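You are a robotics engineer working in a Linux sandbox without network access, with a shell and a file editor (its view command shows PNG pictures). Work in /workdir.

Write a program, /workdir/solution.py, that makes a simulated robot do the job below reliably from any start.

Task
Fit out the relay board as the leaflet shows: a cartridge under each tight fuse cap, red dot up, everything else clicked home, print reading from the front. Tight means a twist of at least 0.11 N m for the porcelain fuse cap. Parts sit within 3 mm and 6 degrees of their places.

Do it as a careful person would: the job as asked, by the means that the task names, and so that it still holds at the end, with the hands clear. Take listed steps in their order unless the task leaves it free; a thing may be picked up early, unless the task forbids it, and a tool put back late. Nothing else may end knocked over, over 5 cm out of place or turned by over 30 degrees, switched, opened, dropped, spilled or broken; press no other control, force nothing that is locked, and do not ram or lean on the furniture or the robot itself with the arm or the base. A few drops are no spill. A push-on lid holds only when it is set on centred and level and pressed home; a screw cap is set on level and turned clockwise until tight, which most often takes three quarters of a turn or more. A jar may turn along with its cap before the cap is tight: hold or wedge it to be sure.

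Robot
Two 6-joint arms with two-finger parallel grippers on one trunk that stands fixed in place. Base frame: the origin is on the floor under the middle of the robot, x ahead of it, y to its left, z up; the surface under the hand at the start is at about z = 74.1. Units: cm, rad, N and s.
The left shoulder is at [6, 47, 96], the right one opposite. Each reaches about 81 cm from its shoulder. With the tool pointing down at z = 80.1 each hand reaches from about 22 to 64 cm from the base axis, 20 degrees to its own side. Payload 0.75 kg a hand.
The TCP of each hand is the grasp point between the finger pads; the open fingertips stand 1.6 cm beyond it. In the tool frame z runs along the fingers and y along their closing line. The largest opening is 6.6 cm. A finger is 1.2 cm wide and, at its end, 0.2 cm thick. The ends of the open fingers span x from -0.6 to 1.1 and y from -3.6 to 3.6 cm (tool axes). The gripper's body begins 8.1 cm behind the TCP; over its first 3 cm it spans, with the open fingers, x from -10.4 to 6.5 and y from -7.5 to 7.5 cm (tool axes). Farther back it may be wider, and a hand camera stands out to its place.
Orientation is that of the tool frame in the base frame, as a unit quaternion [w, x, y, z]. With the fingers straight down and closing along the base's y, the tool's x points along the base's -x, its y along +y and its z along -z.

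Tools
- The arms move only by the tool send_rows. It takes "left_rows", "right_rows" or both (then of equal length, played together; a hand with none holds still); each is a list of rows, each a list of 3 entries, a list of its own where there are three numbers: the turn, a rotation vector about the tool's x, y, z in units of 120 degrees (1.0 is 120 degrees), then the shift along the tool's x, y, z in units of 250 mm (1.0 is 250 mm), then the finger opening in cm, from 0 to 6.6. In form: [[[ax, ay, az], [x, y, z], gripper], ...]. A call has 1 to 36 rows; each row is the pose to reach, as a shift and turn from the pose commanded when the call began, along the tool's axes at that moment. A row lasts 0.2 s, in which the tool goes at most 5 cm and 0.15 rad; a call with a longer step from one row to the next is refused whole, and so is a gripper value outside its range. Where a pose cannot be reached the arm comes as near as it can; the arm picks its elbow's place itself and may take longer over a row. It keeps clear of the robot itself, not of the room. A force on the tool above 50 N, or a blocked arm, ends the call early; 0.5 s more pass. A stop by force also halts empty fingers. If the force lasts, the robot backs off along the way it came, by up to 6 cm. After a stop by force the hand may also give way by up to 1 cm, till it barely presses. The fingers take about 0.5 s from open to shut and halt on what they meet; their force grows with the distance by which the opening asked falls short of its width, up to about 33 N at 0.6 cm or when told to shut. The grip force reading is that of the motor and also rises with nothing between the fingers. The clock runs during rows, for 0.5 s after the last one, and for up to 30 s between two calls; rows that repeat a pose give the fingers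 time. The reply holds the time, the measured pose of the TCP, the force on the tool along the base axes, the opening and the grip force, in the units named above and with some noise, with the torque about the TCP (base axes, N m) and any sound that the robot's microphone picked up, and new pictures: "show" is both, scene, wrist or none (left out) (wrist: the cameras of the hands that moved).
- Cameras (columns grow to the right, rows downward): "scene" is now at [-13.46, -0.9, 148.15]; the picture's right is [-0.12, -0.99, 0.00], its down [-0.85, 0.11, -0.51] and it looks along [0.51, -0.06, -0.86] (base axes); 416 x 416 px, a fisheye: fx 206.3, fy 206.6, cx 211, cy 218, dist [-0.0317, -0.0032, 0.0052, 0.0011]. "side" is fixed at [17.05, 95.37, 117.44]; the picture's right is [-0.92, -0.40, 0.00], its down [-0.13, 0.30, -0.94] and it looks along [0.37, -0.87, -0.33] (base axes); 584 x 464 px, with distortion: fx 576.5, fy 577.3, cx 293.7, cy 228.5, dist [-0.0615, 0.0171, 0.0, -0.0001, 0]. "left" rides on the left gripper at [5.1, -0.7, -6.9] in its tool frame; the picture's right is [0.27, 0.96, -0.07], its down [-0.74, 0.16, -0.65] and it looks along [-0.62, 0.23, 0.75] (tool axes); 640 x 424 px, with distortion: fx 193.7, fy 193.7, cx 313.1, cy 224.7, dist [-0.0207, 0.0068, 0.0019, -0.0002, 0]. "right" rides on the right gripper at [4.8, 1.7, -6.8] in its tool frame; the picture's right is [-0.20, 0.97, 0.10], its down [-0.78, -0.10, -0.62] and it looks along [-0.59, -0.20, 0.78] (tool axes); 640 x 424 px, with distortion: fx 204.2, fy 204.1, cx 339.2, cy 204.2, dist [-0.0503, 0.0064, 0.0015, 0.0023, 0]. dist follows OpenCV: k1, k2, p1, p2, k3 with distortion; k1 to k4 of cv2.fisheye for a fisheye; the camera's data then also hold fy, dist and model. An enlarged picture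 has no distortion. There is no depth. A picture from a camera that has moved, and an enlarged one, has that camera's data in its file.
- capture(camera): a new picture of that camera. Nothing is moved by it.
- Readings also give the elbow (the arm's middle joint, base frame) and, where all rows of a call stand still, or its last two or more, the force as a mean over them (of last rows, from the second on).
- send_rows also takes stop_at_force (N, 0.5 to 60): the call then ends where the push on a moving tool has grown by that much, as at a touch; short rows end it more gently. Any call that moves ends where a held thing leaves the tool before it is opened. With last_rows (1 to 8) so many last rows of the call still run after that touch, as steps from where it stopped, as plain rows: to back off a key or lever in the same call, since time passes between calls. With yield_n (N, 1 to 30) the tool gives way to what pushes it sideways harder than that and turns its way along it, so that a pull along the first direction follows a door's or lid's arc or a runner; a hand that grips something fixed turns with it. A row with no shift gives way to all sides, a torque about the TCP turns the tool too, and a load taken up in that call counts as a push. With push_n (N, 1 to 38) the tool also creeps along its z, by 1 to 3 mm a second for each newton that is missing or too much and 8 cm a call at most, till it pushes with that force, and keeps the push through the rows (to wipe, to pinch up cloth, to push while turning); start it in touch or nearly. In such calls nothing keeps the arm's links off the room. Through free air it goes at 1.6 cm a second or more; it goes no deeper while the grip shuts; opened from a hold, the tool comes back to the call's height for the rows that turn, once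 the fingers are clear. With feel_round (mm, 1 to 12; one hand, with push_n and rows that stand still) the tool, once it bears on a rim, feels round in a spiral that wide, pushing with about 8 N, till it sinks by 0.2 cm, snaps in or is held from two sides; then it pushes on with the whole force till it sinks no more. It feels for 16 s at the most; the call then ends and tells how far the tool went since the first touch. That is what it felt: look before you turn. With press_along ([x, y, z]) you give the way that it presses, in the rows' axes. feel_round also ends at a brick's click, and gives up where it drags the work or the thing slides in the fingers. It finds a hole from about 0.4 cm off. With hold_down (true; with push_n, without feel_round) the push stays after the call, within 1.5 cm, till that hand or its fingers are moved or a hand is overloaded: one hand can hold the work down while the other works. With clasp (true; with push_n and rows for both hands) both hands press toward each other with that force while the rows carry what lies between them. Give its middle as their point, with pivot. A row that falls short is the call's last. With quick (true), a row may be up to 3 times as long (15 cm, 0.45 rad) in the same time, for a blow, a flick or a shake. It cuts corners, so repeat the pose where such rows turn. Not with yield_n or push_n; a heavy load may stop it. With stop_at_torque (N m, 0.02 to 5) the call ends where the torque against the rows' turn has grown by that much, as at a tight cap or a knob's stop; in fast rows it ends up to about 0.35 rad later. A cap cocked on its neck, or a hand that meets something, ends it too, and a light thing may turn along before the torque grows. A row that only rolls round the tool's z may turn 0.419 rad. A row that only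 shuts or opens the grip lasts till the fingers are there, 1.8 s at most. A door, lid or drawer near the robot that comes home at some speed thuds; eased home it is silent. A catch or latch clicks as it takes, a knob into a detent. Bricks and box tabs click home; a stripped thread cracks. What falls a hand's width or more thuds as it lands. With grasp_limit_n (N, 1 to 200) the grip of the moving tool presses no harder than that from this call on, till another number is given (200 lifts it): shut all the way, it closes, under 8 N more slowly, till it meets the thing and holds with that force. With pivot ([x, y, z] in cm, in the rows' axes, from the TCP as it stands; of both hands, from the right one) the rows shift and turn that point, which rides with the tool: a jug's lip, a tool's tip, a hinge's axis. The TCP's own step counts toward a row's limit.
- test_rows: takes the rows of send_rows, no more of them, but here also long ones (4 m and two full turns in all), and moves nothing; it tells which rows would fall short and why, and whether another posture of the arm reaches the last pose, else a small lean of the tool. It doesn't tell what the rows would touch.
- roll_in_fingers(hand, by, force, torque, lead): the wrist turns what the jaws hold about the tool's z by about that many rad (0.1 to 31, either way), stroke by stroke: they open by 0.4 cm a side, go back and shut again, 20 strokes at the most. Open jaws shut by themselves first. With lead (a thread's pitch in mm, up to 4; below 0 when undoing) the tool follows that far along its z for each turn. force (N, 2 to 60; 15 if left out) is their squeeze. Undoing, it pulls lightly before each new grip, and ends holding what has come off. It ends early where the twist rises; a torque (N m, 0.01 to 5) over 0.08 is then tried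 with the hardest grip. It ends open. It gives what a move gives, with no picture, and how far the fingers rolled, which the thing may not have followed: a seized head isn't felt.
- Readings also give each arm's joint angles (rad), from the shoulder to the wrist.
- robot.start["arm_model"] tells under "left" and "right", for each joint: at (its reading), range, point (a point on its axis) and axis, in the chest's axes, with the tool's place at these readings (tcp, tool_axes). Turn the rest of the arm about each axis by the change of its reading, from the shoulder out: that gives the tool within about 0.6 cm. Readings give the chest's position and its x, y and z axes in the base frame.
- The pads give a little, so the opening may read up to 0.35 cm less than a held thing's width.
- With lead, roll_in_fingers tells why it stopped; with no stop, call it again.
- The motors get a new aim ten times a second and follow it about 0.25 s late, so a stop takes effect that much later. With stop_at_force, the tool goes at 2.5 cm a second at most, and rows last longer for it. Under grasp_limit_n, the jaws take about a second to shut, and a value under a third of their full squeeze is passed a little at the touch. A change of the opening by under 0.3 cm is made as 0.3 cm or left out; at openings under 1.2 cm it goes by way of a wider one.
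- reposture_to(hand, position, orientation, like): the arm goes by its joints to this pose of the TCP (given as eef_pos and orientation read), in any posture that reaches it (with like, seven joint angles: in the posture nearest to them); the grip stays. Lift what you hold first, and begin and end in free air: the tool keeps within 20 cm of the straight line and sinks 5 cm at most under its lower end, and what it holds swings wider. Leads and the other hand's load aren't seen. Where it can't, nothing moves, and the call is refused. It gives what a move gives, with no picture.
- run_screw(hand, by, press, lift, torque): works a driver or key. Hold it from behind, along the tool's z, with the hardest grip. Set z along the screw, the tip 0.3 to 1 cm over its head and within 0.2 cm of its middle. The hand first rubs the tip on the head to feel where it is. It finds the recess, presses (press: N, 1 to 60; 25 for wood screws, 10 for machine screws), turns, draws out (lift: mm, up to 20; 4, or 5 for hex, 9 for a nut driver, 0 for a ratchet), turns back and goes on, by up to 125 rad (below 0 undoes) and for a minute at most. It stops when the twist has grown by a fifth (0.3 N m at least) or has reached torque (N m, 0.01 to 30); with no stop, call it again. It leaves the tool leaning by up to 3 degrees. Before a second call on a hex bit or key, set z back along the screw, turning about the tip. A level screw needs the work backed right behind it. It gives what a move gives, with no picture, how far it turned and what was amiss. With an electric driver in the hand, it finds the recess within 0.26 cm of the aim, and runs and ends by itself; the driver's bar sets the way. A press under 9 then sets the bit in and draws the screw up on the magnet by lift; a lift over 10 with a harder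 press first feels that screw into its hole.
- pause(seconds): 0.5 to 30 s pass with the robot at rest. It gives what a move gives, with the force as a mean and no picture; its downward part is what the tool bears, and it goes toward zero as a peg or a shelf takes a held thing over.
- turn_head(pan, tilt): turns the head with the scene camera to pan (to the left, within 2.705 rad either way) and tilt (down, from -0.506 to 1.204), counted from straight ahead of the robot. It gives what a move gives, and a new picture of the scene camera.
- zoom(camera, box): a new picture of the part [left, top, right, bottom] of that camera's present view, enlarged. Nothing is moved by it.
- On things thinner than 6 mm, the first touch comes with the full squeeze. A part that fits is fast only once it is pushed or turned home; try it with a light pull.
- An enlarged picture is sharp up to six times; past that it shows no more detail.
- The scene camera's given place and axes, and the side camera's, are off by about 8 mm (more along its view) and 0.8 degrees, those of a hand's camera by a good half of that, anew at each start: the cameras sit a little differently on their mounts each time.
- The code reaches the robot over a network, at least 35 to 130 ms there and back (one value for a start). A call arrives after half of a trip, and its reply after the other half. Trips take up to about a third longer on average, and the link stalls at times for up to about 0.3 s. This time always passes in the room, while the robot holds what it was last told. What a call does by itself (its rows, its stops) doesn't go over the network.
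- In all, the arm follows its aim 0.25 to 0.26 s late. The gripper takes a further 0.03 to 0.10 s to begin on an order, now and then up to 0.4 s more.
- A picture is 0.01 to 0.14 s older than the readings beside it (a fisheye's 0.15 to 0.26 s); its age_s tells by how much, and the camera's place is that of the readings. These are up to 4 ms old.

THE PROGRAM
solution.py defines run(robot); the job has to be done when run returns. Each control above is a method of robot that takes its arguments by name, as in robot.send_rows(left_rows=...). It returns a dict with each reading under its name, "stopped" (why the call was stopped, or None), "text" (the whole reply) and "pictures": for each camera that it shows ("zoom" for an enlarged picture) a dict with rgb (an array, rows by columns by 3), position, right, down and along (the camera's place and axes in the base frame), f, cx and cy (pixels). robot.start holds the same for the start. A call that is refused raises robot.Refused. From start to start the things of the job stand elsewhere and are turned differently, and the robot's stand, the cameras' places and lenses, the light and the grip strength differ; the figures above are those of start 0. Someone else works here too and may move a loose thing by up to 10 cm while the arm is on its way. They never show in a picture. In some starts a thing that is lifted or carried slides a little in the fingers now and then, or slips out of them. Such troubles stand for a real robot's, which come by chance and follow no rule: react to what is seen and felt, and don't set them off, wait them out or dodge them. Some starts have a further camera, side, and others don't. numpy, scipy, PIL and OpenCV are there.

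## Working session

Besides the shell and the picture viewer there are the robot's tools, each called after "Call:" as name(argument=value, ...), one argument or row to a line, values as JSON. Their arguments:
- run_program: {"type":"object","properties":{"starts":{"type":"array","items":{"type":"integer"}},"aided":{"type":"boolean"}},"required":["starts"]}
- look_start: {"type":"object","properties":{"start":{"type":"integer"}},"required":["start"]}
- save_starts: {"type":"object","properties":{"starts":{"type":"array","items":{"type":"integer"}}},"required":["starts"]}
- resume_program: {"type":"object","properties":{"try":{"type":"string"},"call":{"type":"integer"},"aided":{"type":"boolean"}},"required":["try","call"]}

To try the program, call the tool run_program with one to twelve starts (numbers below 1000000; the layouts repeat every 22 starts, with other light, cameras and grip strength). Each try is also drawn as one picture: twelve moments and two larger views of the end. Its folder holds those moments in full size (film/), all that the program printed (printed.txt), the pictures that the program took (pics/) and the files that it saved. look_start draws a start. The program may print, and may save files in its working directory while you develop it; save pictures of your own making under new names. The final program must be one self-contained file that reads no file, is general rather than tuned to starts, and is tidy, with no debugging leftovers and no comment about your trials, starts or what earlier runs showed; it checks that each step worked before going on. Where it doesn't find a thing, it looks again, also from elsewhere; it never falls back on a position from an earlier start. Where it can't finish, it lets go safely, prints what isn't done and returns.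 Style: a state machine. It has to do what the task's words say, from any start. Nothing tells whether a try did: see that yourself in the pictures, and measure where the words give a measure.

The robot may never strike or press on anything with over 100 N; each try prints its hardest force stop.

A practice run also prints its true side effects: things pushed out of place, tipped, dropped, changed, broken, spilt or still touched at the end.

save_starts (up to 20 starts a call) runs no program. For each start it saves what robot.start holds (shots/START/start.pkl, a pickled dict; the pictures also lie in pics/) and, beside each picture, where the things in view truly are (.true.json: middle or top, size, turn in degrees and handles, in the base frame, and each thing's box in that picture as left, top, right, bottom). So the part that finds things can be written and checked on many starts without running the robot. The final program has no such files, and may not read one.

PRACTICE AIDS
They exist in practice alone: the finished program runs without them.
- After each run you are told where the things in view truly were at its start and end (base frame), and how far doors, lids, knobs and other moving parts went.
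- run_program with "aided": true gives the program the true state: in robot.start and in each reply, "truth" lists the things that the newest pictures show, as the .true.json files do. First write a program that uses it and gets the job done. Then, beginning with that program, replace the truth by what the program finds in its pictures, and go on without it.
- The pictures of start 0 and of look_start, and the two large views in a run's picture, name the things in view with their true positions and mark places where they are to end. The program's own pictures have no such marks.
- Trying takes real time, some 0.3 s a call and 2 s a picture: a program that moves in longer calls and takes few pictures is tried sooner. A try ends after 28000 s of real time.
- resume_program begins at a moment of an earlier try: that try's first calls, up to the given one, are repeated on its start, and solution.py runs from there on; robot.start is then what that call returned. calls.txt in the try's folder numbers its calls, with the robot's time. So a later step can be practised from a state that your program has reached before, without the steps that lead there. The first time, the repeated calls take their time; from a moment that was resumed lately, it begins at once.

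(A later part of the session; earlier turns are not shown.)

```bash
cd /workdir && cat src/d_vision.py
```

```text
# --------------------------------------------------------------------------- pictures

NEAR = 1.5
FAINT = 80  # The light may reverse a contrast that is weaker than this.
OPPONENT = np.array([[1 / 3, 1 / 3, 1 / 3], [1, -1, 0], [0.5, 0.5, -1]], np.float32)


class View:
    """A picture without distortion, and the pose of the camera that took it."""

    def __init__(self, rgb, focal, centre, camera):
        self.rgb, self.focal, self.centre, self.camera = rgb.astype(np.float32), focal, np.array(centre), camera
        self.size = np.array(rgb.shape[1::-1])

    @classmethod
    def of(cls, picture):
        centre = picture["cx"] - 0.5, picture["cy"] - 0.5
        return cls(np.asarray(picture["rgb"]), picture["f"], centre, camera_pose(picture))

    def project(self, points):
        return points[..., :2] / np.maximum(points[..., 2:], 1e-3) * self.focal + self.centre

    def pixels(self, points):
        return self.project(apply(inv(self.camera), points))

    def rays(self, pixels):
        flat = (np.asarray(pixels) - self.centre) / self.focal
        return np.concatenate([flat, np.ones_like(flat[..., :1])], -1)

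    def onto(self, pixels, point):
        """Where the rays of these pixels reach the height of a point."""
        rays = self.rays(pixels) @ self.camera[:3, :3].T
        return self.camera[:3, 3] + rays * (point[2] - self.camera[2, 3]) / np.minimum(rays[..., 2:], -1e-3)

    def towards(self, point, density, radius):
        """The picture of a camera turned to a point: `density` pixels a cm, `radius` cm around the point."""
        along = point - self.camera[:3, 3]
        right = unit(np.cross(self.camera[:3, 1], along))
        camera = self.camera.copy()
        camera[:3, :3] = np.stack([right, np.cross(unit(along), right), unit(along)], 1)
        half, focal = int(radius * density), density * norm(along)
        grid = np.stack(np.meshgrid(*[np.arange(-half, half + 1) / focal] * 2, 1.0), -1)[:, :, 0]
        smooth = cv2.GaussianBlur(self.rgb, (0, 0), np.clip(0.4 * self.focal / focal, 0.1, 4))
        return View(sample(smooth, self.pixels(apply(camera, grid))), focal, (half, half), camera)

    def inside(self, pixels, margin=0):
        return ((pixels >= margin) & (pixels <= self.size - 1 - margin)).all(-1)

    def reduced(self, factor):
        width, height = self.size // factor
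        rgb = cv2.resize(self.rgb[:height * factor, :width * factor], (width, height), interpolation=cv2.INTER_AREA)
        return View(rgb, self.focal / factor, (self.centre + 0.5) / factor - 0.5, self.camera)

    def mat_colour(self):
        pixels = self.rgb[::4, ::4].reshape(-1, 3)
        red, green, blue = np.log(pixels.T + 12)
        greenness = (green - red) * (green > blue - 0.1) * (pixels[:, 1] > 50)
        mat = pixels[greenness > max(0.5 * np.percentile(greenness, 88), 0.05)]
        return np.median(mat, 0) if len(mat) > 0.05 * len(pixels) else np.array(MAT, np.float32)

    def off_mat(self):
        """Which pixels have another hue than the mat."""
        hue, mat = (np.diff(np.log(rgb + 12)) for rgb in (self.rgb, self.mat_colour))
        return norm(hue - mat, axis=2) > 0.5 * norm(mat)


def from_above(views, table, density=4):
    """Joins pictures from one viewpoint into one that is square to the table."""
    camera = pose(views[0].camera[:3, 3], (np.pi, 0, 0))
    grid = np.stack(np.meshgrid(np.arange(20, 88, 1 / density), np.arange(64, -52, -1 / density), table), -1)[:, :, 0]
    rgb, least = np.full(grid.shape, best_view(views, grid.mean((0, 1))).mat_colour), np.full(grid.shape[:2], 0.5)
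    for view in views:
        pixels = view.pixels(grid)
        outward = np.abs(pixels / view.size - 0.5).max(-1)
        rgb[outward < least] = sample(cv2.GaussianBlur(view.rgb, (0, 0), 1.2), pixels)[outward < least]
        least = np.minimum(least, outward)
    return View(rgb, density * (camera[2, 3] - table), (camera[:2, 3] - grid[0, 0, :2]) * [density, -density], camera)


def best_view(views, point):
    return min(views, key=lambda view: np.abs(view.pixels(point) / view.size - 0.5).max())


def camera_pose(picture):
    axes = np.stack([picture["right"], picture["down"], picture["along"]], 1)
    return pose(picture["position"], Rotation.from_matrix(axes).as_rotvec())


def sample(image, pixels):
    return cv2.remap(image, pixels.astype(np.float32), None, cv2.INTER_LINEAR, borderMode=cv2.BORDER_REPLICATE)


def clip_near(polygon):
    """The part of a polygon that lies in front of the camera."""
    kept = []
    for a, b in zip(polygon, np.roll(polygon, -1, 0)):
        if a[2] >= NEAR:
            kept.append(a)
        if (a[2] >= NEAR) != (b[2] >= NEAR):
            kept.append(a + (b - a) * (NEAR - a[2]) / (b[2] - a[2]))
    return np.array(kept)


class Drawing:
    """What a view should show of some shapes: colour, nearness (1 / depth) and the owner of each pixel."""

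    def __init__(self, view, things):
        width, height = view.size
        self.nearness = np.zeros((height, width), np.float32)
        faces = np.zeros((height, width), np.int32)
        palette, owners = [view.mat_colour[None]], [-1]
        across = ((np.arange(width) - view.centre[0]) / view.focal).astype(np.float32)
        down = ((np.arange(height) - view.centre[1]) / view.focal).astype(np.float32)[:, None]
        for owner, (shape, place) in enumerate(things):
            place = inv(view.camera) @ place
            points = apply(place, shape.points)
            normals = shape.normals @ place[:3, :3].T
            offsets = (normals * points[shape.anchors]).sum(1)
            pixels = view.project(points)
            low = np.minimum.reduceat(np.c_[pixels, points[:, 2]][shape.corners], shape.starts)
            high = np.maximum.reduceat(np.c_[pixels, points[:, 2]][shape.corners], shape.starts)
            shown = ((offsets < -1e-3) & (high[:, 2] > NEAR) & (high[:, :2] > 0).all(1)
                     & (low[:, :2] < view.size - 1).all(1))
            boxes = np.c_[np.clip(low[:, :2], 0, view.size), np.clip(high[:, :2] + 2, 0, view.size)].astype(int)
            for index in np.flatnonzero(shown):
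                face = shape.faces[index]
                outline = pixels[face] if low[index, 2] >= NEAR else view.project(clip_near(points[face]))
                x0, y0, x1, y1 = boxes[index].tolist()
                cover = np.zeros((y1 - y0, x1 - x0), np.uint8)
                cv2.fillConvexPoly(cover, ((outline - (x0, y0)) * 16).astype(np.int32), 1, shift=4)
                a, b, c = (normals[index] / offsets[index]).tolist()
                nearness = np.minimum(a * across[x0:x1] + (b * down[y0:y1] + c), 1 / max(float(low[index, 2]), NEAR))
                front = (nearness > self.nearness[y0:y1, x0:x1]) & cover.view(bool)
                np.copyto(self.nearness[y0:y1, x0:x1], nearness, where=front)
                faces[y0:y1, x0:x1][front] = len(owners) + index
            light = 0.58 + 0.42 * np.clip(normals @ view.camera[2, :3], -0.4, 1)
            palette.append(shape.colours * light[:, None])
            owners += [owner] * len(shape.faces)
        self.rgb = np.concatenate(palette).astype(np.float32)[faces]
        self.owner = np.array(owners)[faces]


# --------------------------------------------------------------------------- fitting shapes to pictures

class Clues:
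    """Points of a shape, a direction in the picture for each, and where along it the picture may show them."""

    def __init__(self, view, points, normals, found):
        self.view, self.points, self.normals, self.found = view, points, normals, found

    def misses(self, place):
        """Pixels from each point to its nearest candidate."""
        gaps = self.found - (self.view.pixels(apply(place, self.points)) * self.normals).sum(1)[:, None]
        return gaps[np.arange(len(gaps)), np.abs(gaps).argmin(1)]

    def slopes(self, place):
        """How the points move along their directions with a small change of the pose."""
        place = inv(self.view.camera) @ place
        seen = apply(place, self.points)
        pull = np.c_[self.normals, -(self.normals * seen[:, :2]).sum(1) / seen[:, 2]] * (self.view.focal / seen[:, 2:])
        pull = pull @ place[:3, :3]
        return np.c_[pull, np.cross(self.points, pull)]


class Outline:
    """Points on the visible edges of a shape, with the change of colour expected across each."""

    def __init__(self, view, shape, place, others=(), step=5.0):
        drawing = Drawing(view, [(shape, place), *others])
        place = inv(view.camera) @ place
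        points = apply(place, shape.points)
        facing = ((shape.normals @ place[:3, :3].T) * points[shape.anchors]).sum(1) < 0
        left, right = facing[shape.sides].T
        edges = np.flatnonzero((left != right) | (left & shape.marked))
        ends = points[shape.edges[edges]]
        length = norm(ends[:, 1] - ends[:, 0], axis=1) * view.focal / np.maximum(ends[:, :, 2].mean(1), 5.0)
        length = np.minimum(length, norm(np.diff(view.project(ends), axis=1)[:, 0], axis=1))
        total = np.r_[0, np.cumsum(length)]
        marks = np.arange(step / 2, total[-1], step)
        which = np.searchsorted(total, marks, side="right") - 1
        share = ((marks - total[which]) / length[which])[:, None]
        start, along = ends[which, 0], ends[which, 1] - ends[which, 0]
        spots = start + share * along
        pixels = view.project(spots)
        normals = unit(view.project(spots + 1e-3 * along) - pixels)[:, ::-1] * [1, -1]
        keep = np.flatnonzero(view.inside(pixels, 5) & (spots[:, 2] > NEAR))

        def beside(image, distance):
            column, row = np.rint(pixels[keep] + distance * normals[keep]).astype(int).T
            return image[row, column]

        nearness = 1 / spots[keep, 2] * (1 + 1.5 / view.focal)
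        unhidden = np.minimum.reduce([beside(drawing.nearness, d) for d in (-1.2, 0, 1.2)]) <= nearness
        foreign = cv2.dilate(np.where(drawing.owner > 0, drawing.nearness, 0), np.ones((7, 7)))
        contrast = (beside(drawing.rgb, 1.8) - beside(drawing.rgb, -1.8)) @ OPPONENT.T
        usable = unhidden & (beside(foreign, 0) < nearness) & (norm(contrast, axis=1) > 18)
        keep = keep[usable]
        self.view, self.contrast = view, contrast[usable]
        self.points, self.normals = apply(inv(place), spots[keep]), normals[keep]
        self.edge, self.share = edges[which[keep]], share[keep]

    def search(self, place, reach):
        """The three likeliest edges of the picture within `reach` pixels of each point."""
        if not len(self.points):
            return Clues(self.view, self.points, self.normals, np.zeros((0, 3)))
        pixels = self.view.pixels(apply(place, self.points))
        steps = np.arange(-reach - 2, reach + 3)
        lines = pixels[:, None] + steps[:, None] * self.normals[:, None]
        sideways = self.normals[:, None, ::-1] * [1, -1]
        profile = sum(sample(self.view.rgb, lines + k * sideways) for k in (-1.2, 0, 1.2)) @ OPPONENT.T / 3
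        change = profile[:, 2:] - profile[:, :-2]
        strength = norm(change, axis=2)
        likeness = (unit(change) * unit(self.contrast)[:, None]).sum(2)[:, 1:-1]
        likeness = np.where(norm(self.contrast, axis=1)[:, None] < FAINT, np.maximum(likeness, -0.6 * likeness), likeness)
        before, here, after = strength[:, :-2], strength[:, 1:-1], strength[:, 2:]
        least = np.maximum(7, 0.12 * norm(self.contrast, axis=1))[:, None]
        merit = here * likeness * ((here >= before) & (here > after) & (here > least) & (likeness > 0.3))
        offset = steps[2:-2] + 0.5 * (after - before) / np.maximum(2 * here - before - after, 1e-3)
        best = np.argsort(-merit, axis=1)[:, :3]
        merit, offset = np.take_along_axis(merit, best, 1), np.take_along_axis(offset, best, 1)
        offset[merit <= 0.4 * merit[:, :1]] = 1e4
        return Clues(self.view, self.points, self.normals, offset + (pixels * self.normals).sum(1)[:, None])


def adjust(clues, place, guess, doubt, widths):
    """Robust least squares for a pose, held to `guess` by the covariance `doubt`."""
    belief = inv(doubt)
    for width in widths:
        misses = np.concatenate([c.misses(place) for c in clues])
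        slopes = np.concatenate([c.slopes(place) for c in clues])
        weights = np.maximum(1 - (misses / (2.5 * width)) ** 2, 0) ** 2 / (2 * width) ** 2
        weighted = slopes.T * weights
        step = np.linalg.solve(weighted @ slopes + belief, weighted @ misses - belief @ to_vector(inv(guess) @ place))
        place = place @ from_vector(step)
    return place


def match_patches(view, shape, place, guess, doubt, others, half, reach):
    """Brings a large shape near its pose by finding patches of its drawing in the picture."""
    drawing = Drawing(view, [(shape, place), *others])
    drawn, real = (cv2.GaussianBlur(image @ OPPONENT.T, (0, 0), 0.8) for image in (drawing.rgb, view.rgb))
    real = cv2.copyMakeBorder(real, *[reach] * 4, cv2.BORDER_REPLICATE)
    points, found = [], []
    for x, y in itertools.product(*(range(half, side - half, half) for side in view.size)):
        window = np.s_[y - half:y + half + 1, x - half:x + half + 1]
        if drawing.owner[y, x] or (drawing.owner[window] > 0).mean() > 0.25 or norm(drawn[window].std((0, 1))) < 18:
            continue
        area = real[y - half:y + half + 2 * reach + 1, x - half:x + half + 2 * reach + 1]
        _, score, _, at = cv2.minMaxLoc(cv2.matchTemplate(area, drawn[window], cv2.TM_CCOEFF_NORMED))
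        if score > 0.5:
            points.append(view.rays((x, y)) / drawing.nearness[y, x])
            found.append((x + at[0] - reach, y + at[1] - reach))
    if len(points) < 6:
        return place
    clues = Clues(view, np.repeat(apply(inv(place) @ view.camera, points), 2, 0), np.tile(np.eye(2), (len(points), 1)),
                  np.reshape(found, (-1, 1)))
    return adjust([clues], place, guess, doubt, np.geomspace(reach, 1.0, 12))


def tint(colour):
    return colour[..., 1:] / (colour[..., :1] + 20)


def likeness_map(view, shape, place, ignore, backdrop):
    """How well the shape's drawing matches the picture when it is moved off the middle to each pixel."""
    extent = np.abs(view.pixels(apply(place, shape.points)) - view.centre).max(0)
    half = np.minimum(extent.astype(int) + 3, view.size // 2 - 1)
    size = 2 * half + 1
    fine = View(np.broadcast_to(view.mat_colour, (2 * size[1], 2 * size[0], 3)), 2 * view.focal, 2 * half + 0.5,
                view.camera)
    drawing = Drawing(fine, [(shape, place), *backdrop])
    drawn = cv2.GaussianBlur(cv2.resize(drawing.rgb, size, interpolation=cv2.INTER_AREA), (0, 0), 0.6) @ OPPONENT.T
    body = cv2.resize((drawing.owner == 0).astype(np.float32), size, interpolation=cv2.INTER_AREA)
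    weight = cv2.dilate(body, np.ones((5, 5)))
    weight /= max(weight.sum(), 1)
    colour, valid = (drawn * weight[..., None]).sum((0, 1)), 1 - ignore.astype(np.float32)
    drawn, real = drawn - colour, (view.rgb @ OPPONENT.T - colour) * valid[..., None]

    def mean(image, template=1.0):
        return cv2.filter2D(image, -1, weight * template, borderType=cv2.BORDER_CONSTANT)

    seen = np.maximum(mean(valid), 1e-3)
    shared, real_spread, drawn_spread = 0, mean((real ** 2).sum(2)), mean(valid, (drawn ** 2).sum(2))
    for real_part, drawn_part in zip(cv2.split(real), cv2.split(drawn)):
        real_mean, drawn_mean = mean(real_part), mean(valid, drawn_part)
        shared += mean(real_part, drawn_part) - real_mean * drawn_mean / seen
        real_spread -= real_mean ** 2 / seen
        drawn_spread -= drawn_mean ** 2 / seen
    product = np.maximum(real_spread, 0.3 * drawn_spread) * drawn_spread
    off_colour = np.maximum(norm(tint(colour + mean(real) / seen[..., None]) - tint(colour), axis=2) - 0.3, 0)
    return (shared / np.sqrt(np.maximum(product, 1.0)) - 1.5 * off_colour) * np.minimum(seen / 0.6, 1)


def locate(view, shape, place, reach, yaws, others=(), density=8.0, most=1):
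    """Searches `reach` cm around a pose, at its height: (score, pose) of the best matches."""
    middle = apply(place, shape.middle)
    near = view.towards(middle, density, reach + shape.radius + 0.5)
    grid = np.stack(np.meshgrid(*map(np.arange, near.size)), -1)
    ignore = ~view.inside(view.pixels(apply(near.camera, near.rays(grid))))
    if len(others):
        ignore |= Drawing(near, others).nearness > density / near.focal
    places = [shape.turned(place, z=yaw) for yaw in yaws]
    maps = np.array([likeness_map(near, shape, turned, ignore, others if reach < 0.5 else ()) for turned in places])
    moves = near.onto(grid, middle) - middle
    scores = np.where(norm(moves, axis=2) <= reach, maps.max(0), -9)
    matches = []
    for _ in range(most):
        at = np.unravel_index(scores.argmax(), scores.shape)
        matches.append((float(scores[at]), shift(*moves[at]) @ places[maps[:, at[0], at[1]].argmax()]))
        scores[norm(moves - moves[at], axis=2) < 2.0] = -9
    return matches


def fit_edges(views, shape, place, guess, doubt, others=(), reaches=(10, 4)):
    """Fits a shape's edges to pictures from one viewpoint: its pose and the share of its edges that show."""
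    for reach in reaches:
        outlines = [Outline(view, shape, place, others) for view in views]
        for near in (reach, max(reach // 2, 2)):
            clues = [outline.search(place, near) for outline in outlines]
            place = adjust(clues, place, guess, doubt, np.geomspace(near / 2, max(near / 6, 0.5), 5))
    misses = np.concatenate([c.misses(place) for c in clues])
    return place, (np.abs(misses) < 1.0).sum() / max(len(misses), 30)


def slide_to_ends(view, shape, place, others):
    """A bar's long edges do not tell where its ends are: shifts it to where its plain top begins and ends."""
    step, half, tolerance = 0.04, shape.high[0], 0.3
    lengths = np.arange(-half - 4, half + 4, step)
    grid = np.stack(np.meshgrid(lengths, np.linspace(-0.7, 0.7, 9) * shape.high[1], shape.high[2]), -1)[:, :, 0]
    seen = apply(inv(view.camera) @ place, grid)
    pixels = view.project(seen)
    along = unit(np.gradient(pixels, axis=1))
    shown = view.inside(pixels, 3) & (seen[..., 2] > NEAR)
    shown &= sample(cv2.dilate(Drawing(view, others).nearness, np.ones((7, 7))), pixels) * (seen[..., 2] - 1) < 1
    smooth = cv2.GaussianBlur(view.rgb, (0, 0), 0.8)
    change = norm(sample(smooth, pixels + along) - sample(smooth, pixels - along), axis=2) * shown
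    strength = np.log(np.maximum(np.median(change, 0) / 9, 1))
    strength *= (strength >= np.roll(strength, 1)) & (strength > np.roll(strength, -1))

    def merit(middle):
        ends = [(strength * (1 - ((lengths - end) / tolerance) ** 2)).max() for end in (middle - half, middle + half)]
        return sum(ends) - 2 * strength[np.abs(lengths - middle) < half - tolerance].sum() - 0.1 * abs(middle)

    return place @ shift(max(np.arange(-3.6, 3.61, step), key=merit))
```

```bash
cd /workdir && python - <<'E'
import sys;sys.path.insert(0,'dev')
from ed import *
ed('f',"differs &= ~covered(self.map, [TRUNK, *self.things()])","differs &= self.map.off_mat() & ~covered(self.map, [TRUNK, *self.things()])")
E
cat > tmp/s4.py <<'E'
"""offline survey (NEW=1) + whole plan for runs"""
import sys;sys.path.insert(0,'dev')
from lib import *
for run in sys.argv[1:]:
    S=module('h');d=[d for d in snaps(run,S) if hasattr(d,'tiles')][0]
    S,j=job_at(run,d.n);b=j.bench;V=[S.View(cv2.imdecode(v[0],1),*v[1:]) for v in d.tiles];b.parts=[] if os.environ.get('NEW') else b.parts;b.bare_map=None;t=time.time()
    b.take_stock(V)
    print(run,'%.0fs'%(time.time()-t),'missing',[k.name for k in b.kinds if b.missing(k)],end='');t=time.time();out=[]
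    if os.environ.get("NOPLAN"): print(flush=True);continue
    for k,seat in j.open_seats():
        for i in range(5):
            ms=[S.plan_move(b,j.arms,p,seat) for p in b.parts if p.kind is k and not p.seat]
            if not ms: break
            m=min(ms,key=lambda m:m.cost);out.append('%s%s%.1f'%(k.name.split()[-1][:3]+':' if i==0 else '',m.purpose[0],m.cost));m.part.place=m.goal if m.purpose!='drag' else S.shift(*(m.goal@m.grasp.pose-m.part.place@m.grasp.pose)[:2,3])@m.part.place
            if m.purpose=='drag': out.append('(%.1f,t%.0f)'%(m.grasp.pose[1,3],180-S.lean_of(m.grasp.pose)/S.DEG))
            if m.purpose=='fit': m.part.seat=seat;break
    print('   %.0fs'%(time.time()-t),*out,flush=True)
E
(python tmp/s4.py 019_start8 019_start17 > tmp/a.txt 2>&1 &  python tmp/s4.py 019_start18 019_start19 > tmp/b.txt 2>&1; wait); cat tmp/a.txt tmp/b.txt
```

```text
019_start8 5s missing []   8s car:f3.7 car:f2.8 car:f2.4 cap:f9.2 cap:f6.1 cap:f4.8 blo:f2.9 tim:f1.8 tim:s3.0 f0.0 rel:f0.4 rel:f2.6 rel:f0.7 rel:s4.1 f1.1 cov:f5.0 cov:d13.4 (-2.3,t36) f1.2 blo:f1.2 blo:f2.6
019_start17 5s missing []   8s car:f3.0 car:f2.5 car:f2.1 cap:f6.3 cap:f4.6 cap:f3.9 blo:s5.9 f2.7 tim:f3.3 tim:f0.1 rel:f0.5 rel:f1.4 rel:f0.5 rel:f0.8 cov:d10.6 (-2.9,t16) s7.6 f1.3 cov:d15.9 (-2.0,t42) f2.4 blo:f1.3 blo:f1.4
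019_start18 5s missing []   6s car:f2.2 car:f1.8 car:f1.4 cap:f7.8 cap:f5.2 cap:f4.5 blo:s6.1 f3.0 tim:f2.3 tim:f0.1 rel:f0.2 rel:f1.4 rel:f0.2 rel:f0.6 cov:s6.0 f0.9 cov:d13.8 (-2.4,t36) f1.1 blo:f0.9 blo:f1.3
019_start19 5s missing []   8s car:f2.0 car:f1.5 car:f1.3 cap:f4.8 cap:f3.6 cap:f2.9 blo:s5.5 f2.3 tim:finf tim:f0.8 rel:f0.2 rel:f0.8 rel:f0.2 rel:f0.3 cov:d11.5 (-2.7,t24) s6.5 f1.0 cov:d17.2 (-2.2,t42) s7.3 f1.4 blo:f1.0 blo:f0.9
```

```bash
cd /workdir && cat > tmp/p1.py <<'E'
import sys;sys.path.insert(0,'dev')
from lib import *
run=sys.argv[1]
S=module('h');d=[d for d in snaps(run,S) if hasattr(d,'tiles')][0]
S,j=job_at(run,d.n);b=j.bench;V=[S.View(cv2.imdecode(v[0],1),*v[1:]) for v in d.tiles];b.bare_map=None
b.take_stock(V)
for p in b.parts: print(p.kind.name,p.place[:2,3],round(S.yaw_of(p.place)/S.DEG),round(float(b.off_board(p.middle)),1))
im=cv2.resize(b.map.rgb,None,fx=2,fy=2)
for s,P in b.clutter:
    u=(b.map.pixels(S.apply(P,s.points[s.points[:,2]<.01]))*2).astype(np.int32);cv2.polylines(im,[cv2.convexHull(u)],True,(255,0,255))
mont([im],1)
E
python tmp/p1.py 019_start19 | grep -E "timer|cover|relay"; grep -n "timer" runs/019_start19/log.txt | head
```

```text
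timer [ 40.46 -26.37] -105 19.4
timer [ 37.78 -14.1 ] -94 6.9
blue relay [36.04 34.84] -98 8.7
blue relay [33.24 30.72] -47 4.9
orange relay [41.34 37.45] -83 10.7
orange relay [48.92 32.56] -85 5.0
duct cover [ 59.11 -16.28] 110 11.4
duct cover [ 67.75 -17.1 ] 121 13.2
327:#947 t1325 r1278 inspect timer fit right cost 0.78 tilt 40 [ 40.45 -26.36]
348:  VERDICT timer ok [-0.56  0.19 -0.09  0.02 -0.26 -0.34] 0.78 True
```

View /workdir/tmp/m.png

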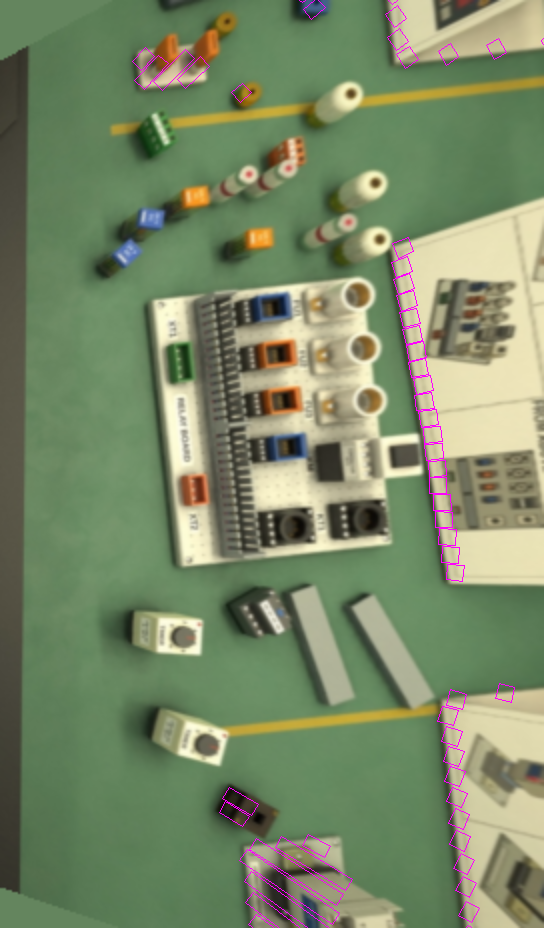

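```bash
cd /workdir && sed -n 1,200p src/c_models.py | sed -E 's/_\((-?[0-9.]+)\)/\1/g' | grep -v '^$' | head -150
```

```text
# --------------------------------------------------------------------------- the kit, at its nominal size
# Every thing has x to the right, y away from the reader and z up.
MAT = (105, 175, 150)
WHITE, PORCELAIN, PLATE, CREAM = (240, 240, 235), (235, 235, 222), (200, 205, 202), (225, 222, 195)
BLACK, SLATE, GREY, STEEL = (58, 60, 60), (88, 92, 98), (165, 175, 188), (200, 205, 205)
BLUE, NAVY, RED, BRASS = (62, 92, 190), (55, 100, 165), (200, 65, 75), (200, 170, 50)
ORANGE, RUST, GREEN, AMBER = (235, 140, 55), (215, 115, 75), (55, 140, 80), (150, 190, 90)
PLATE_HEIGHT = 1.2
PLATE_SIZE = (32.0, 25.0)
FUSE_SEATS = [(-13.0 + 6.0 * i, 8.0) for i in range(3)]
RELAY_SEATS = [(-13.0 + 5.4 * i, -0.5) for i in range(4)]
TIMER_SEATS = [(12.5, 8.0), (12.5, -0.5)]
CONTACTOR_SEAT = (5.5, 8.0)
TERMINAL_SEATS = [(-8.0, -10.6), (7.0, -10.6)]
THREAD_LENGTH, THREAD_TURNS = 1.3, 3.6
DUCT_Y, DUCT_LENGTH = -6.6, 15.0
COVER_SEATS = [(side * DUCT_LENGTH / 2, DUCT_Y) for side in (-1, 1)]
def add_screws(shape, at, pitch, y, z, radius, colour=STEEL):
    for i, side in itertools.product(range(4), (-1, 1)):
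        shape.loft([disc(radius, z, 8)], colour, (at[0] + (i - 1.5) * pitch, at[1] + side * y))
def add_collar(shape, at, width, depth, low, high, rim, wall, floor, colour):
    """A socket's rectangular collar with its lead-in."""
    inner = width - 2 * wall, depth - 2 * wall
    shape.loft([rect(width, depth, low), rect(width, depth, high), rect(width - 2 * rim, depth - 2 * rim, high),
                rect(*inner, high - 0.4), rect(*inner, low + 0.05)], [colour] * 4 + [floor], at)
def board_shape():
    shape = Shape()
    shape.box(*PLATE_SIZE, -1.05, -0.19, PLATE)
    for x, y in FUSE_SEATS:
        neck, bore, top = 1.911, 1.389, 3.62
        shape.box(4.17, 6.0, 0, 0.78, (215, 215, 200), (x, y))
        shape.loft([disc(neck, 0.6), disc(neck, top - 0.12), disc(neck - 0.12, top), disc(bore, 3.445),
                    disc(bore, 2.255), disc(bore - 0.2, 1.0)],
                   [WHITE, WHITE, WHITE, BRASS, PLATE, (130, 130, 120)], (x, y))
        for side in (-1, 1):
            shape.box(1.313, 0.786, 0.83, 1.397, BRASS, (x, y + side * 2.401))
    shape.box(4.408, 6.871, 0, 3.1, BLACK, CONTACTOR_SEAT)
    shape.box(4.516, 7.012, 3.136, 4.998, PORCELAIN, CONTACTOR_SEAT, 0.15)
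    add_screws(shape, CONTACTOR_SEAT, 1.065, 2.795, 5.036, 0.372, (170, 170, 165))
    shape.box(4.4, 4.0, 4.9, 6.2, PORCELAIN, CONTACTOR_SEAT, 0.15)
    shape.loft([rect(2.378, 2.6, 6.198), rect(2.388, 2.597, 6.687), rect(2.057, 2.23, 6.872)],
               (75, 78, 80), CONTACTOR_SEAT)
    for (x, y), colour in zip(RELAY_SEATS, (NAVY, RUST, RUST, NAVY)):
        deck = 1.573
        shape.box(2.809, 5.627, 0, deck, BLACK, (x, y))
        add_screws(shape, (x, y), 0.716, 2.475, 1.571, 0.159, (170, 170, 170))
        add_collar(shape, (x, y), 2.904, 3.509, deck, 2.505, 0.16, 0.367, BLACK, colour)
    for x, y in TIMER_SEATS:
        deck, strip, ring, bore, top = 0.763, 1.512, 1.897, 1.41, 2.091
        shape.box(4.167, 5.295, 0, deck, BLACK, (x, y))
        for side in (-1, 1):
            shape.box(4.162, 0.632, deck, strip, BLACK, (x, y + side * 2.325))
        add_screws(shape, (x, y), 0.996, 2.418, 1.525, 0.242, (170, 170, 170))
        shape.loft([disc(ring, deck), disc(ring, top), disc(bore, top), disc(bore - 0.15, deck + 0.02)],
                   [BLACK, (78, 80, 80), BLACK, (40, 40, 40)], (x, y))
    for i in (-1, 0, 1):
        width, depth = 0.578, 2.6
        shape.loft([rect(width, depth, 0), rect(width, depth, 3.033), rect(0.211, depth, 3.396)], GREY,
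                   (i * DUCT_LENGTH, DUCT_Y))
    shape.solid((-DUCT_LENGTH - 0.3, DUCT_Y - 1.25, 0), (DUCT_LENGTH + 0.3, DUCT_Y + 1.25, 3.0))
    shape.box(2 * DUCT_LENGTH, 2.1, 0, 0.3, (70, 70, 80), (0, DUCT_Y))
    for side in (-1, 1):
        y, wall, sill = DUCT_Y + side * 1.1, 0.27, 0.85
        shape.box(2 * DUCT_LENGTH, wall, 0, sill, GREY, (0, y))
        for x in np.arange(0.5 - DUCT_LENGTH, DUCT_LENGTH):
            shape.box(0.7, wall, sill, 2.76, GREY, (x, y))
    for seat, width, colour in zip(TERMINAL_SEATS, (4.534, 3.502), (GREEN, ORANGE)):
        add_collar(shape, seat, width, 1.994, 0, 1.385, 0.15, 0.349, np.multiply(colour, 0.7), colour)
    return shape
def cartridge_shape():
    shape = Shape()
    radius, top = 1.053, 5.008
    shape.loft([disc(radius, z) for z in (-0.041, 0.787, 2.215, 2.809, 4.302, top - 0.1)]
               + [disc(radius - 0.092, top), disc(0.366, top)],
               [(190, 235, 205), (285, 285, 270), (225, 70, 85), (285, 285, 270), (190, 235, 205), STEEL, WHITE, RED])
    return shape
def cap_shape():
    shape = Shape()
    thread, body, skirt, top = 1.335, 1.68, 1.54, 4.134
    porcelain = [(thread, skirt), (body, skirt), (body, 3.25), (1.61, 3.45), (1.59, 3.72), (1.52, 3.93),
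                 (1.38, 4.07), (1.18, top)]
    shape.loft([disc(*ring) for ring in [(thread, 0.066), *porcelain, (0.654, top), (0.471, top)]],
               [BRASS] + [WHITE] * len(porcelain) + [BRASS, (85, 70, 60)])
    return shape
def relay_shape(colour):
    shape = Shape()
    width, depth, base, lid, top = 2.091, 2.69, 1.074, 3.565, 4.096
    shape.box(2.076, 2.674, 0.671, base, BLACK)
    shape.box(width, depth, lid, top, colour, bevel=0.06)
    shape.loft([rect(width, depth, base), rect(width, depth, lid)], AMBER)
    shape.loft([rect(1.211, 0.25, top + 0.01)], WHITE, (0, -0.987))
    return shape
def timer_shape():
    shape = Shape()
    depth, base, top, dial = 4.958, 1.902, 6.108, 1.14
    shape.box(3.963, 4.963, 1.213, base, BLACK)
    shape.box(3.961, depth, base, top, CREAM, bevel=0.08)
    shape.loft([disc(dial, top), disc(dial, 6.688)], SLATE, (0, 0.2))
    shape.loft([disc(0.186, top + 0.01, 8)], RED, (-1.436, 2.054))
    return shape
def contact_block_shape():
    shape = Shape()
    deck, top = 2.432, 3.608
    shape.box(4.369, 4.498, 0.125, deck, SLATE, bevel=0.08)
    shape.box(4.382, 1.926, deck, top, SLATE, bevel=0.08)
    add_screws(shape, (0, 0), 1.09, 1.81, deck + -0.014, 0.235)
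    shape.loft([rect(4.004, 0.906, top + 0.01)], WHITE, (0, -0.431))
    shape.loft([rect(0.781, 0.487, top + 0.061)], (100, 135, 220), (0, 0.573))
    return shape
def terminal_shape(poles, colour):
    shape = Shape()
    length, waist, top = poles * 1.005, 1.066, 3.001
    shape.box(length - 0.189, 1.304, 0.095, waist, colour)
    shape.box(length + 0.023, 1.775, waist, top, colour, bevel=0.06)
    shape.loft([rect(length - 0.255, 0.614, top + 0.01)], WHITE, (0, -0.508))
    for i in range(poles):
        x = (i - (poles - 1) / 2) * 1.015
        shape.loft([rect(0.557, 0.558, top + 0.01)], BLACK, (x, 0.34))
        shape.loft([disc(0.317, 0, 8)], STEEL, pose((x, -0.994, 2.107), (np.pi / 2, 0, 0)))
    return shape
def cover_shape():
    shape = Shape()
    shape.box(14.166, 3.085, -0.016, 1.131, GREY)
    return shape
def block(width, depth, height):
    shape = Shape()
    shape.box(width, depth, 0, height, BLACK)
    return shape.finish()
TRUNK = block(39, 140, 83.3), np.eye(4)
PAD = np.array([0.25, 0, 0.7])
# Sections of a finger in the tool's axes, the gripper being shut: z, least and greatest x, least and greatest y.
FINGER = [(-8.1, -2.0, 1.9, 0.9, 2.7), (-5.9, -2.5, 2.3, 0.78, 2.7), (-4.9, -2.5, 2.7, 0.65, 2.6),
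          (-3.64, -2.036, 1.862, 0.515, 2.51), (1.6, -0.168, 0.833, 0.0, 0.169)]
def fingers_shape(opening):
    shape = Shape()
    for side in (-1, 1):
        shape.loft([rect(front - back, outer - inner, z) + [(back + front) / 2, side * (opening + inner + outer) / 2, 0]
                    for z, back, front, inner, outer in FINGER], (50, 52, 50))
    return shape.finish()
```

```bash
cd /workdir && cat > tmp/p2.py <<'E'
import sys;sys.path.insert(0,'dev')
from lib import *
for run in sorted(os.path.basename(r) for r in glob.glob('runs/01[79]*')):
    S=module('h');d=[d for d in snaps(run,S) if hasattr(d,'tiles')][0]
    S,j=job_at(run,d.n);b=j.bench;k=b.kinds[3];home=b.on_board(k.seats[0],k.home);b.parts=[S.Part(b.kinds[2],b.on_board(S.CONTACTOR_SEAT,6.2))];ob=b.obstacles()
    out=[]
    for holds in (k.holds,S.by_faces(3.96,4.96,4.9,along=(-1.3,)),S.by_faces(3.96,4.96,5.5,along=(-1.7,))):
        G=S.grasps_of(holds,range(-70,86,5),j.arms,b.scale);r=[(np.linalg.norm(g.arm.wrist(home@g.pose)),g.arm.name[0],round(180-S.lean_of(g.pose)/S.DEG),g.cost+S.strain(g.arm,home@g.pose,g.width+.8,ob)) for g in G]
        m=min(r);c=min(r,key=lambda x:x[3]);out.append('%.1f %s%d | %.1f %s%d c%.1f'%(m[:3]+c))
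    print(run,home[:2,3],'%.0f %.2f'%(S.yaw_of(home)/S.DEG,b.scale),*out,sep='   ')
E
python tmp/p2.py
```

```text
017_start1   [60.1  -2.22]   -84 1.06   55.6 r75 | 56.5 r60 c3.5   54.7 r75 | 56.1 r55 c1.8   54.3 r75 | 56.6 r50 c1.6
017_start12   [59.47 -2.86]   -85 1.00   55.0 r75 | 55.8 r60 c3.1   54.1 r75 | 56.3 r50 c1.6   53.8 r75 | 56.0 r50 c1.4
017_start2   [59.   -2.42]   -87 0.94   55.8 r75 | 57.0 r55 c4.2   55.0 r75 | 56.2 r55 c2.1   54.7 r75 | 56.6 r50 c1.7
017_start3   [61.12 -2.62]   -85 0.95   56.2 r75 | 57.6 r55 c5.4   55.3 r75 | 56.7 r55 c2.4   55.0 r75 | 56.4 r55 c2.0
017_start4   [60.52 -4.73]   -89 1.01   55.2 r75 | 56.0 r60 c3.3   54.4 r75 | 56.3 r50 c1.6   54.0 r75 | 56.0 r50 c1.4
017_start5   [59.11 -6.93]   -89 1.03   52.8 r75 | 55.6 r45 c3.0   52.0 r75 | 55.6 r40 c1.0   51.6 r75 | 56.3 r35 c0.7
017_start6   [61.56 -4.4 ]   -86 1.06   55.4 r75 | 56.3 r60 c3.4   54.4 r75 | 55.9 r55 c1.7   54.0 r75 | 56.4 r50 c1.5
017_start9   [61.7  -1.82]   -84 1.03   56.8 r75 | 57.3 r65 c5.1   55.8 r75 | 56.8 r60 c2.9   55.4 r75 | 56.4 r60 c2.5
019_start10   [58.08 -7.81]   -90 0.93   51.5 r75 | 55.3 r40 c2.6   50.7 r75 | 53.5 r45 c1.3   50.4 r75 | 55.2 r35 c0.7
019_start11   [59.14 -3.37]   -95 1.00   56.9 r75 | 57.2 r65 c4.9   56.3 r75 | 56.8 r60 c2.9   56.0 r75 | 57.1 r55 c2.4
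019_start13   [58.96 -3.97]   -85 0.98   53.7 r75 | 54.6 r60 c3.0   52.8 r75 | 56.0 r45 c1.2   52.5 r75 | 55.7 r45 c1.0
019_start14   [58.7  -6.28]   -90 1.00   52.9 r75 | 53.7 r60 c3.0   52.1 r75 | 54.9 r45 c1.1   51.8 r75 | 55.6 r40 c0.7
019_start15   [59.9  -0.76]   -84 0.96   56.5 r75 | 57.4 r60 c5.2   55.7 r75 | 56.5 r60 c2.8   55.3 r75 | 56.8 r55 c2.3
019_start16   [57.62 -9.94]   -92 0.93   50.2 r75 | 56.5 r40 c1.4   49.5 r75 | 52.1 r45 c1.2   49.2 r75 | 54.9 r30 c0.5
019_start17   [58.62 -6.66]   -90 0.97   53.0 r75 | 54.8 r50 c3.2   52.2 r75 | 54.7 r45 c1.1   51.9 r75 | 56.4 r35 c0.7
019_start18   [60.71 -8.92]   -91 1.08   52.6 r75 | 55.6 r45 c2.3   51.7 r75 | 55.6 r40 c0.8   51.3 r75 | 56.4 r35 c0.7
019_start19   [62.58 -0.78]   -84 1.04   58.3 r75 | 89.7 l70 cinf   57.3 r75 | 58.2 r60 c5.8   56.9 r75 | 57.8 r60 c4.7
019_start20   [ 59.38 -13.87]   -94 1.05   49.1 r75 | 56.2 r40 c1.3   48.3 r75 | 52.9 r35 c0.7   47.9 r75 | 55.0 r25 c0.2
019_start7   [ 59.94 -10.28]   -91 1.04   51.2 r75 | 56.1 r35 c2.4   50.3 r75 | 55.1 r35 c0.7   49.9 r75 | 56.0 r30 c0.4
019_start8   [ 59.26 -11.41]   -93 0.99   50.5 r75 | 56.6 r45 c1.8   49.7 r75 | 52.3 r45 c1.1   49.4 r75 | 55.2 r30 c0.3
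```

```bash
cd /workdir && python - <<'E'
import sys;sys.path.insert(0,'dev')
from ed import *
ed('f','def by_faces(width, depth, *heights, along=(0,)):','def by_faces(width, depth, *heights, along=(0,), cost=0):')
ed('f','offset, height, 0.4 * rank)','offset, height, cost + 0.4 * rank)')
ed('f','TIMER_SEATS, 2.1, 1.0, 0.65, by_faces(3.96, 4.96, 4.9, 4.0)),','TIMER_SEATS, 2.1, 1.0, 0.65,\n             by_faces(3.96, 4.96, 4.9, 4.0) + by_faces(3.96, 4.96, 5.1, along=(-1.3,), cost=3.2)),')
E
python tmp/s4.py 019_start19; python dev/build.py dev/dbg.py
```

```text
019_start19 5s missing []   9s car:f2.0 car:f1.5 car:f1.3 cap:f4.8 cap:f3.6 cap:f2.9 blo:s5.5 f2.3 tim:f9.4 tim:f0.8 rel:f0.2 rel:f0.8 rel:f0.2 rel:f0.3 cov:d11.5 (-2.7,t24) s6.5 f1.0 cov:d17.2 (-2.2,t42) s7.3 f1.4 blo:f1.0 blo:f0.9
```

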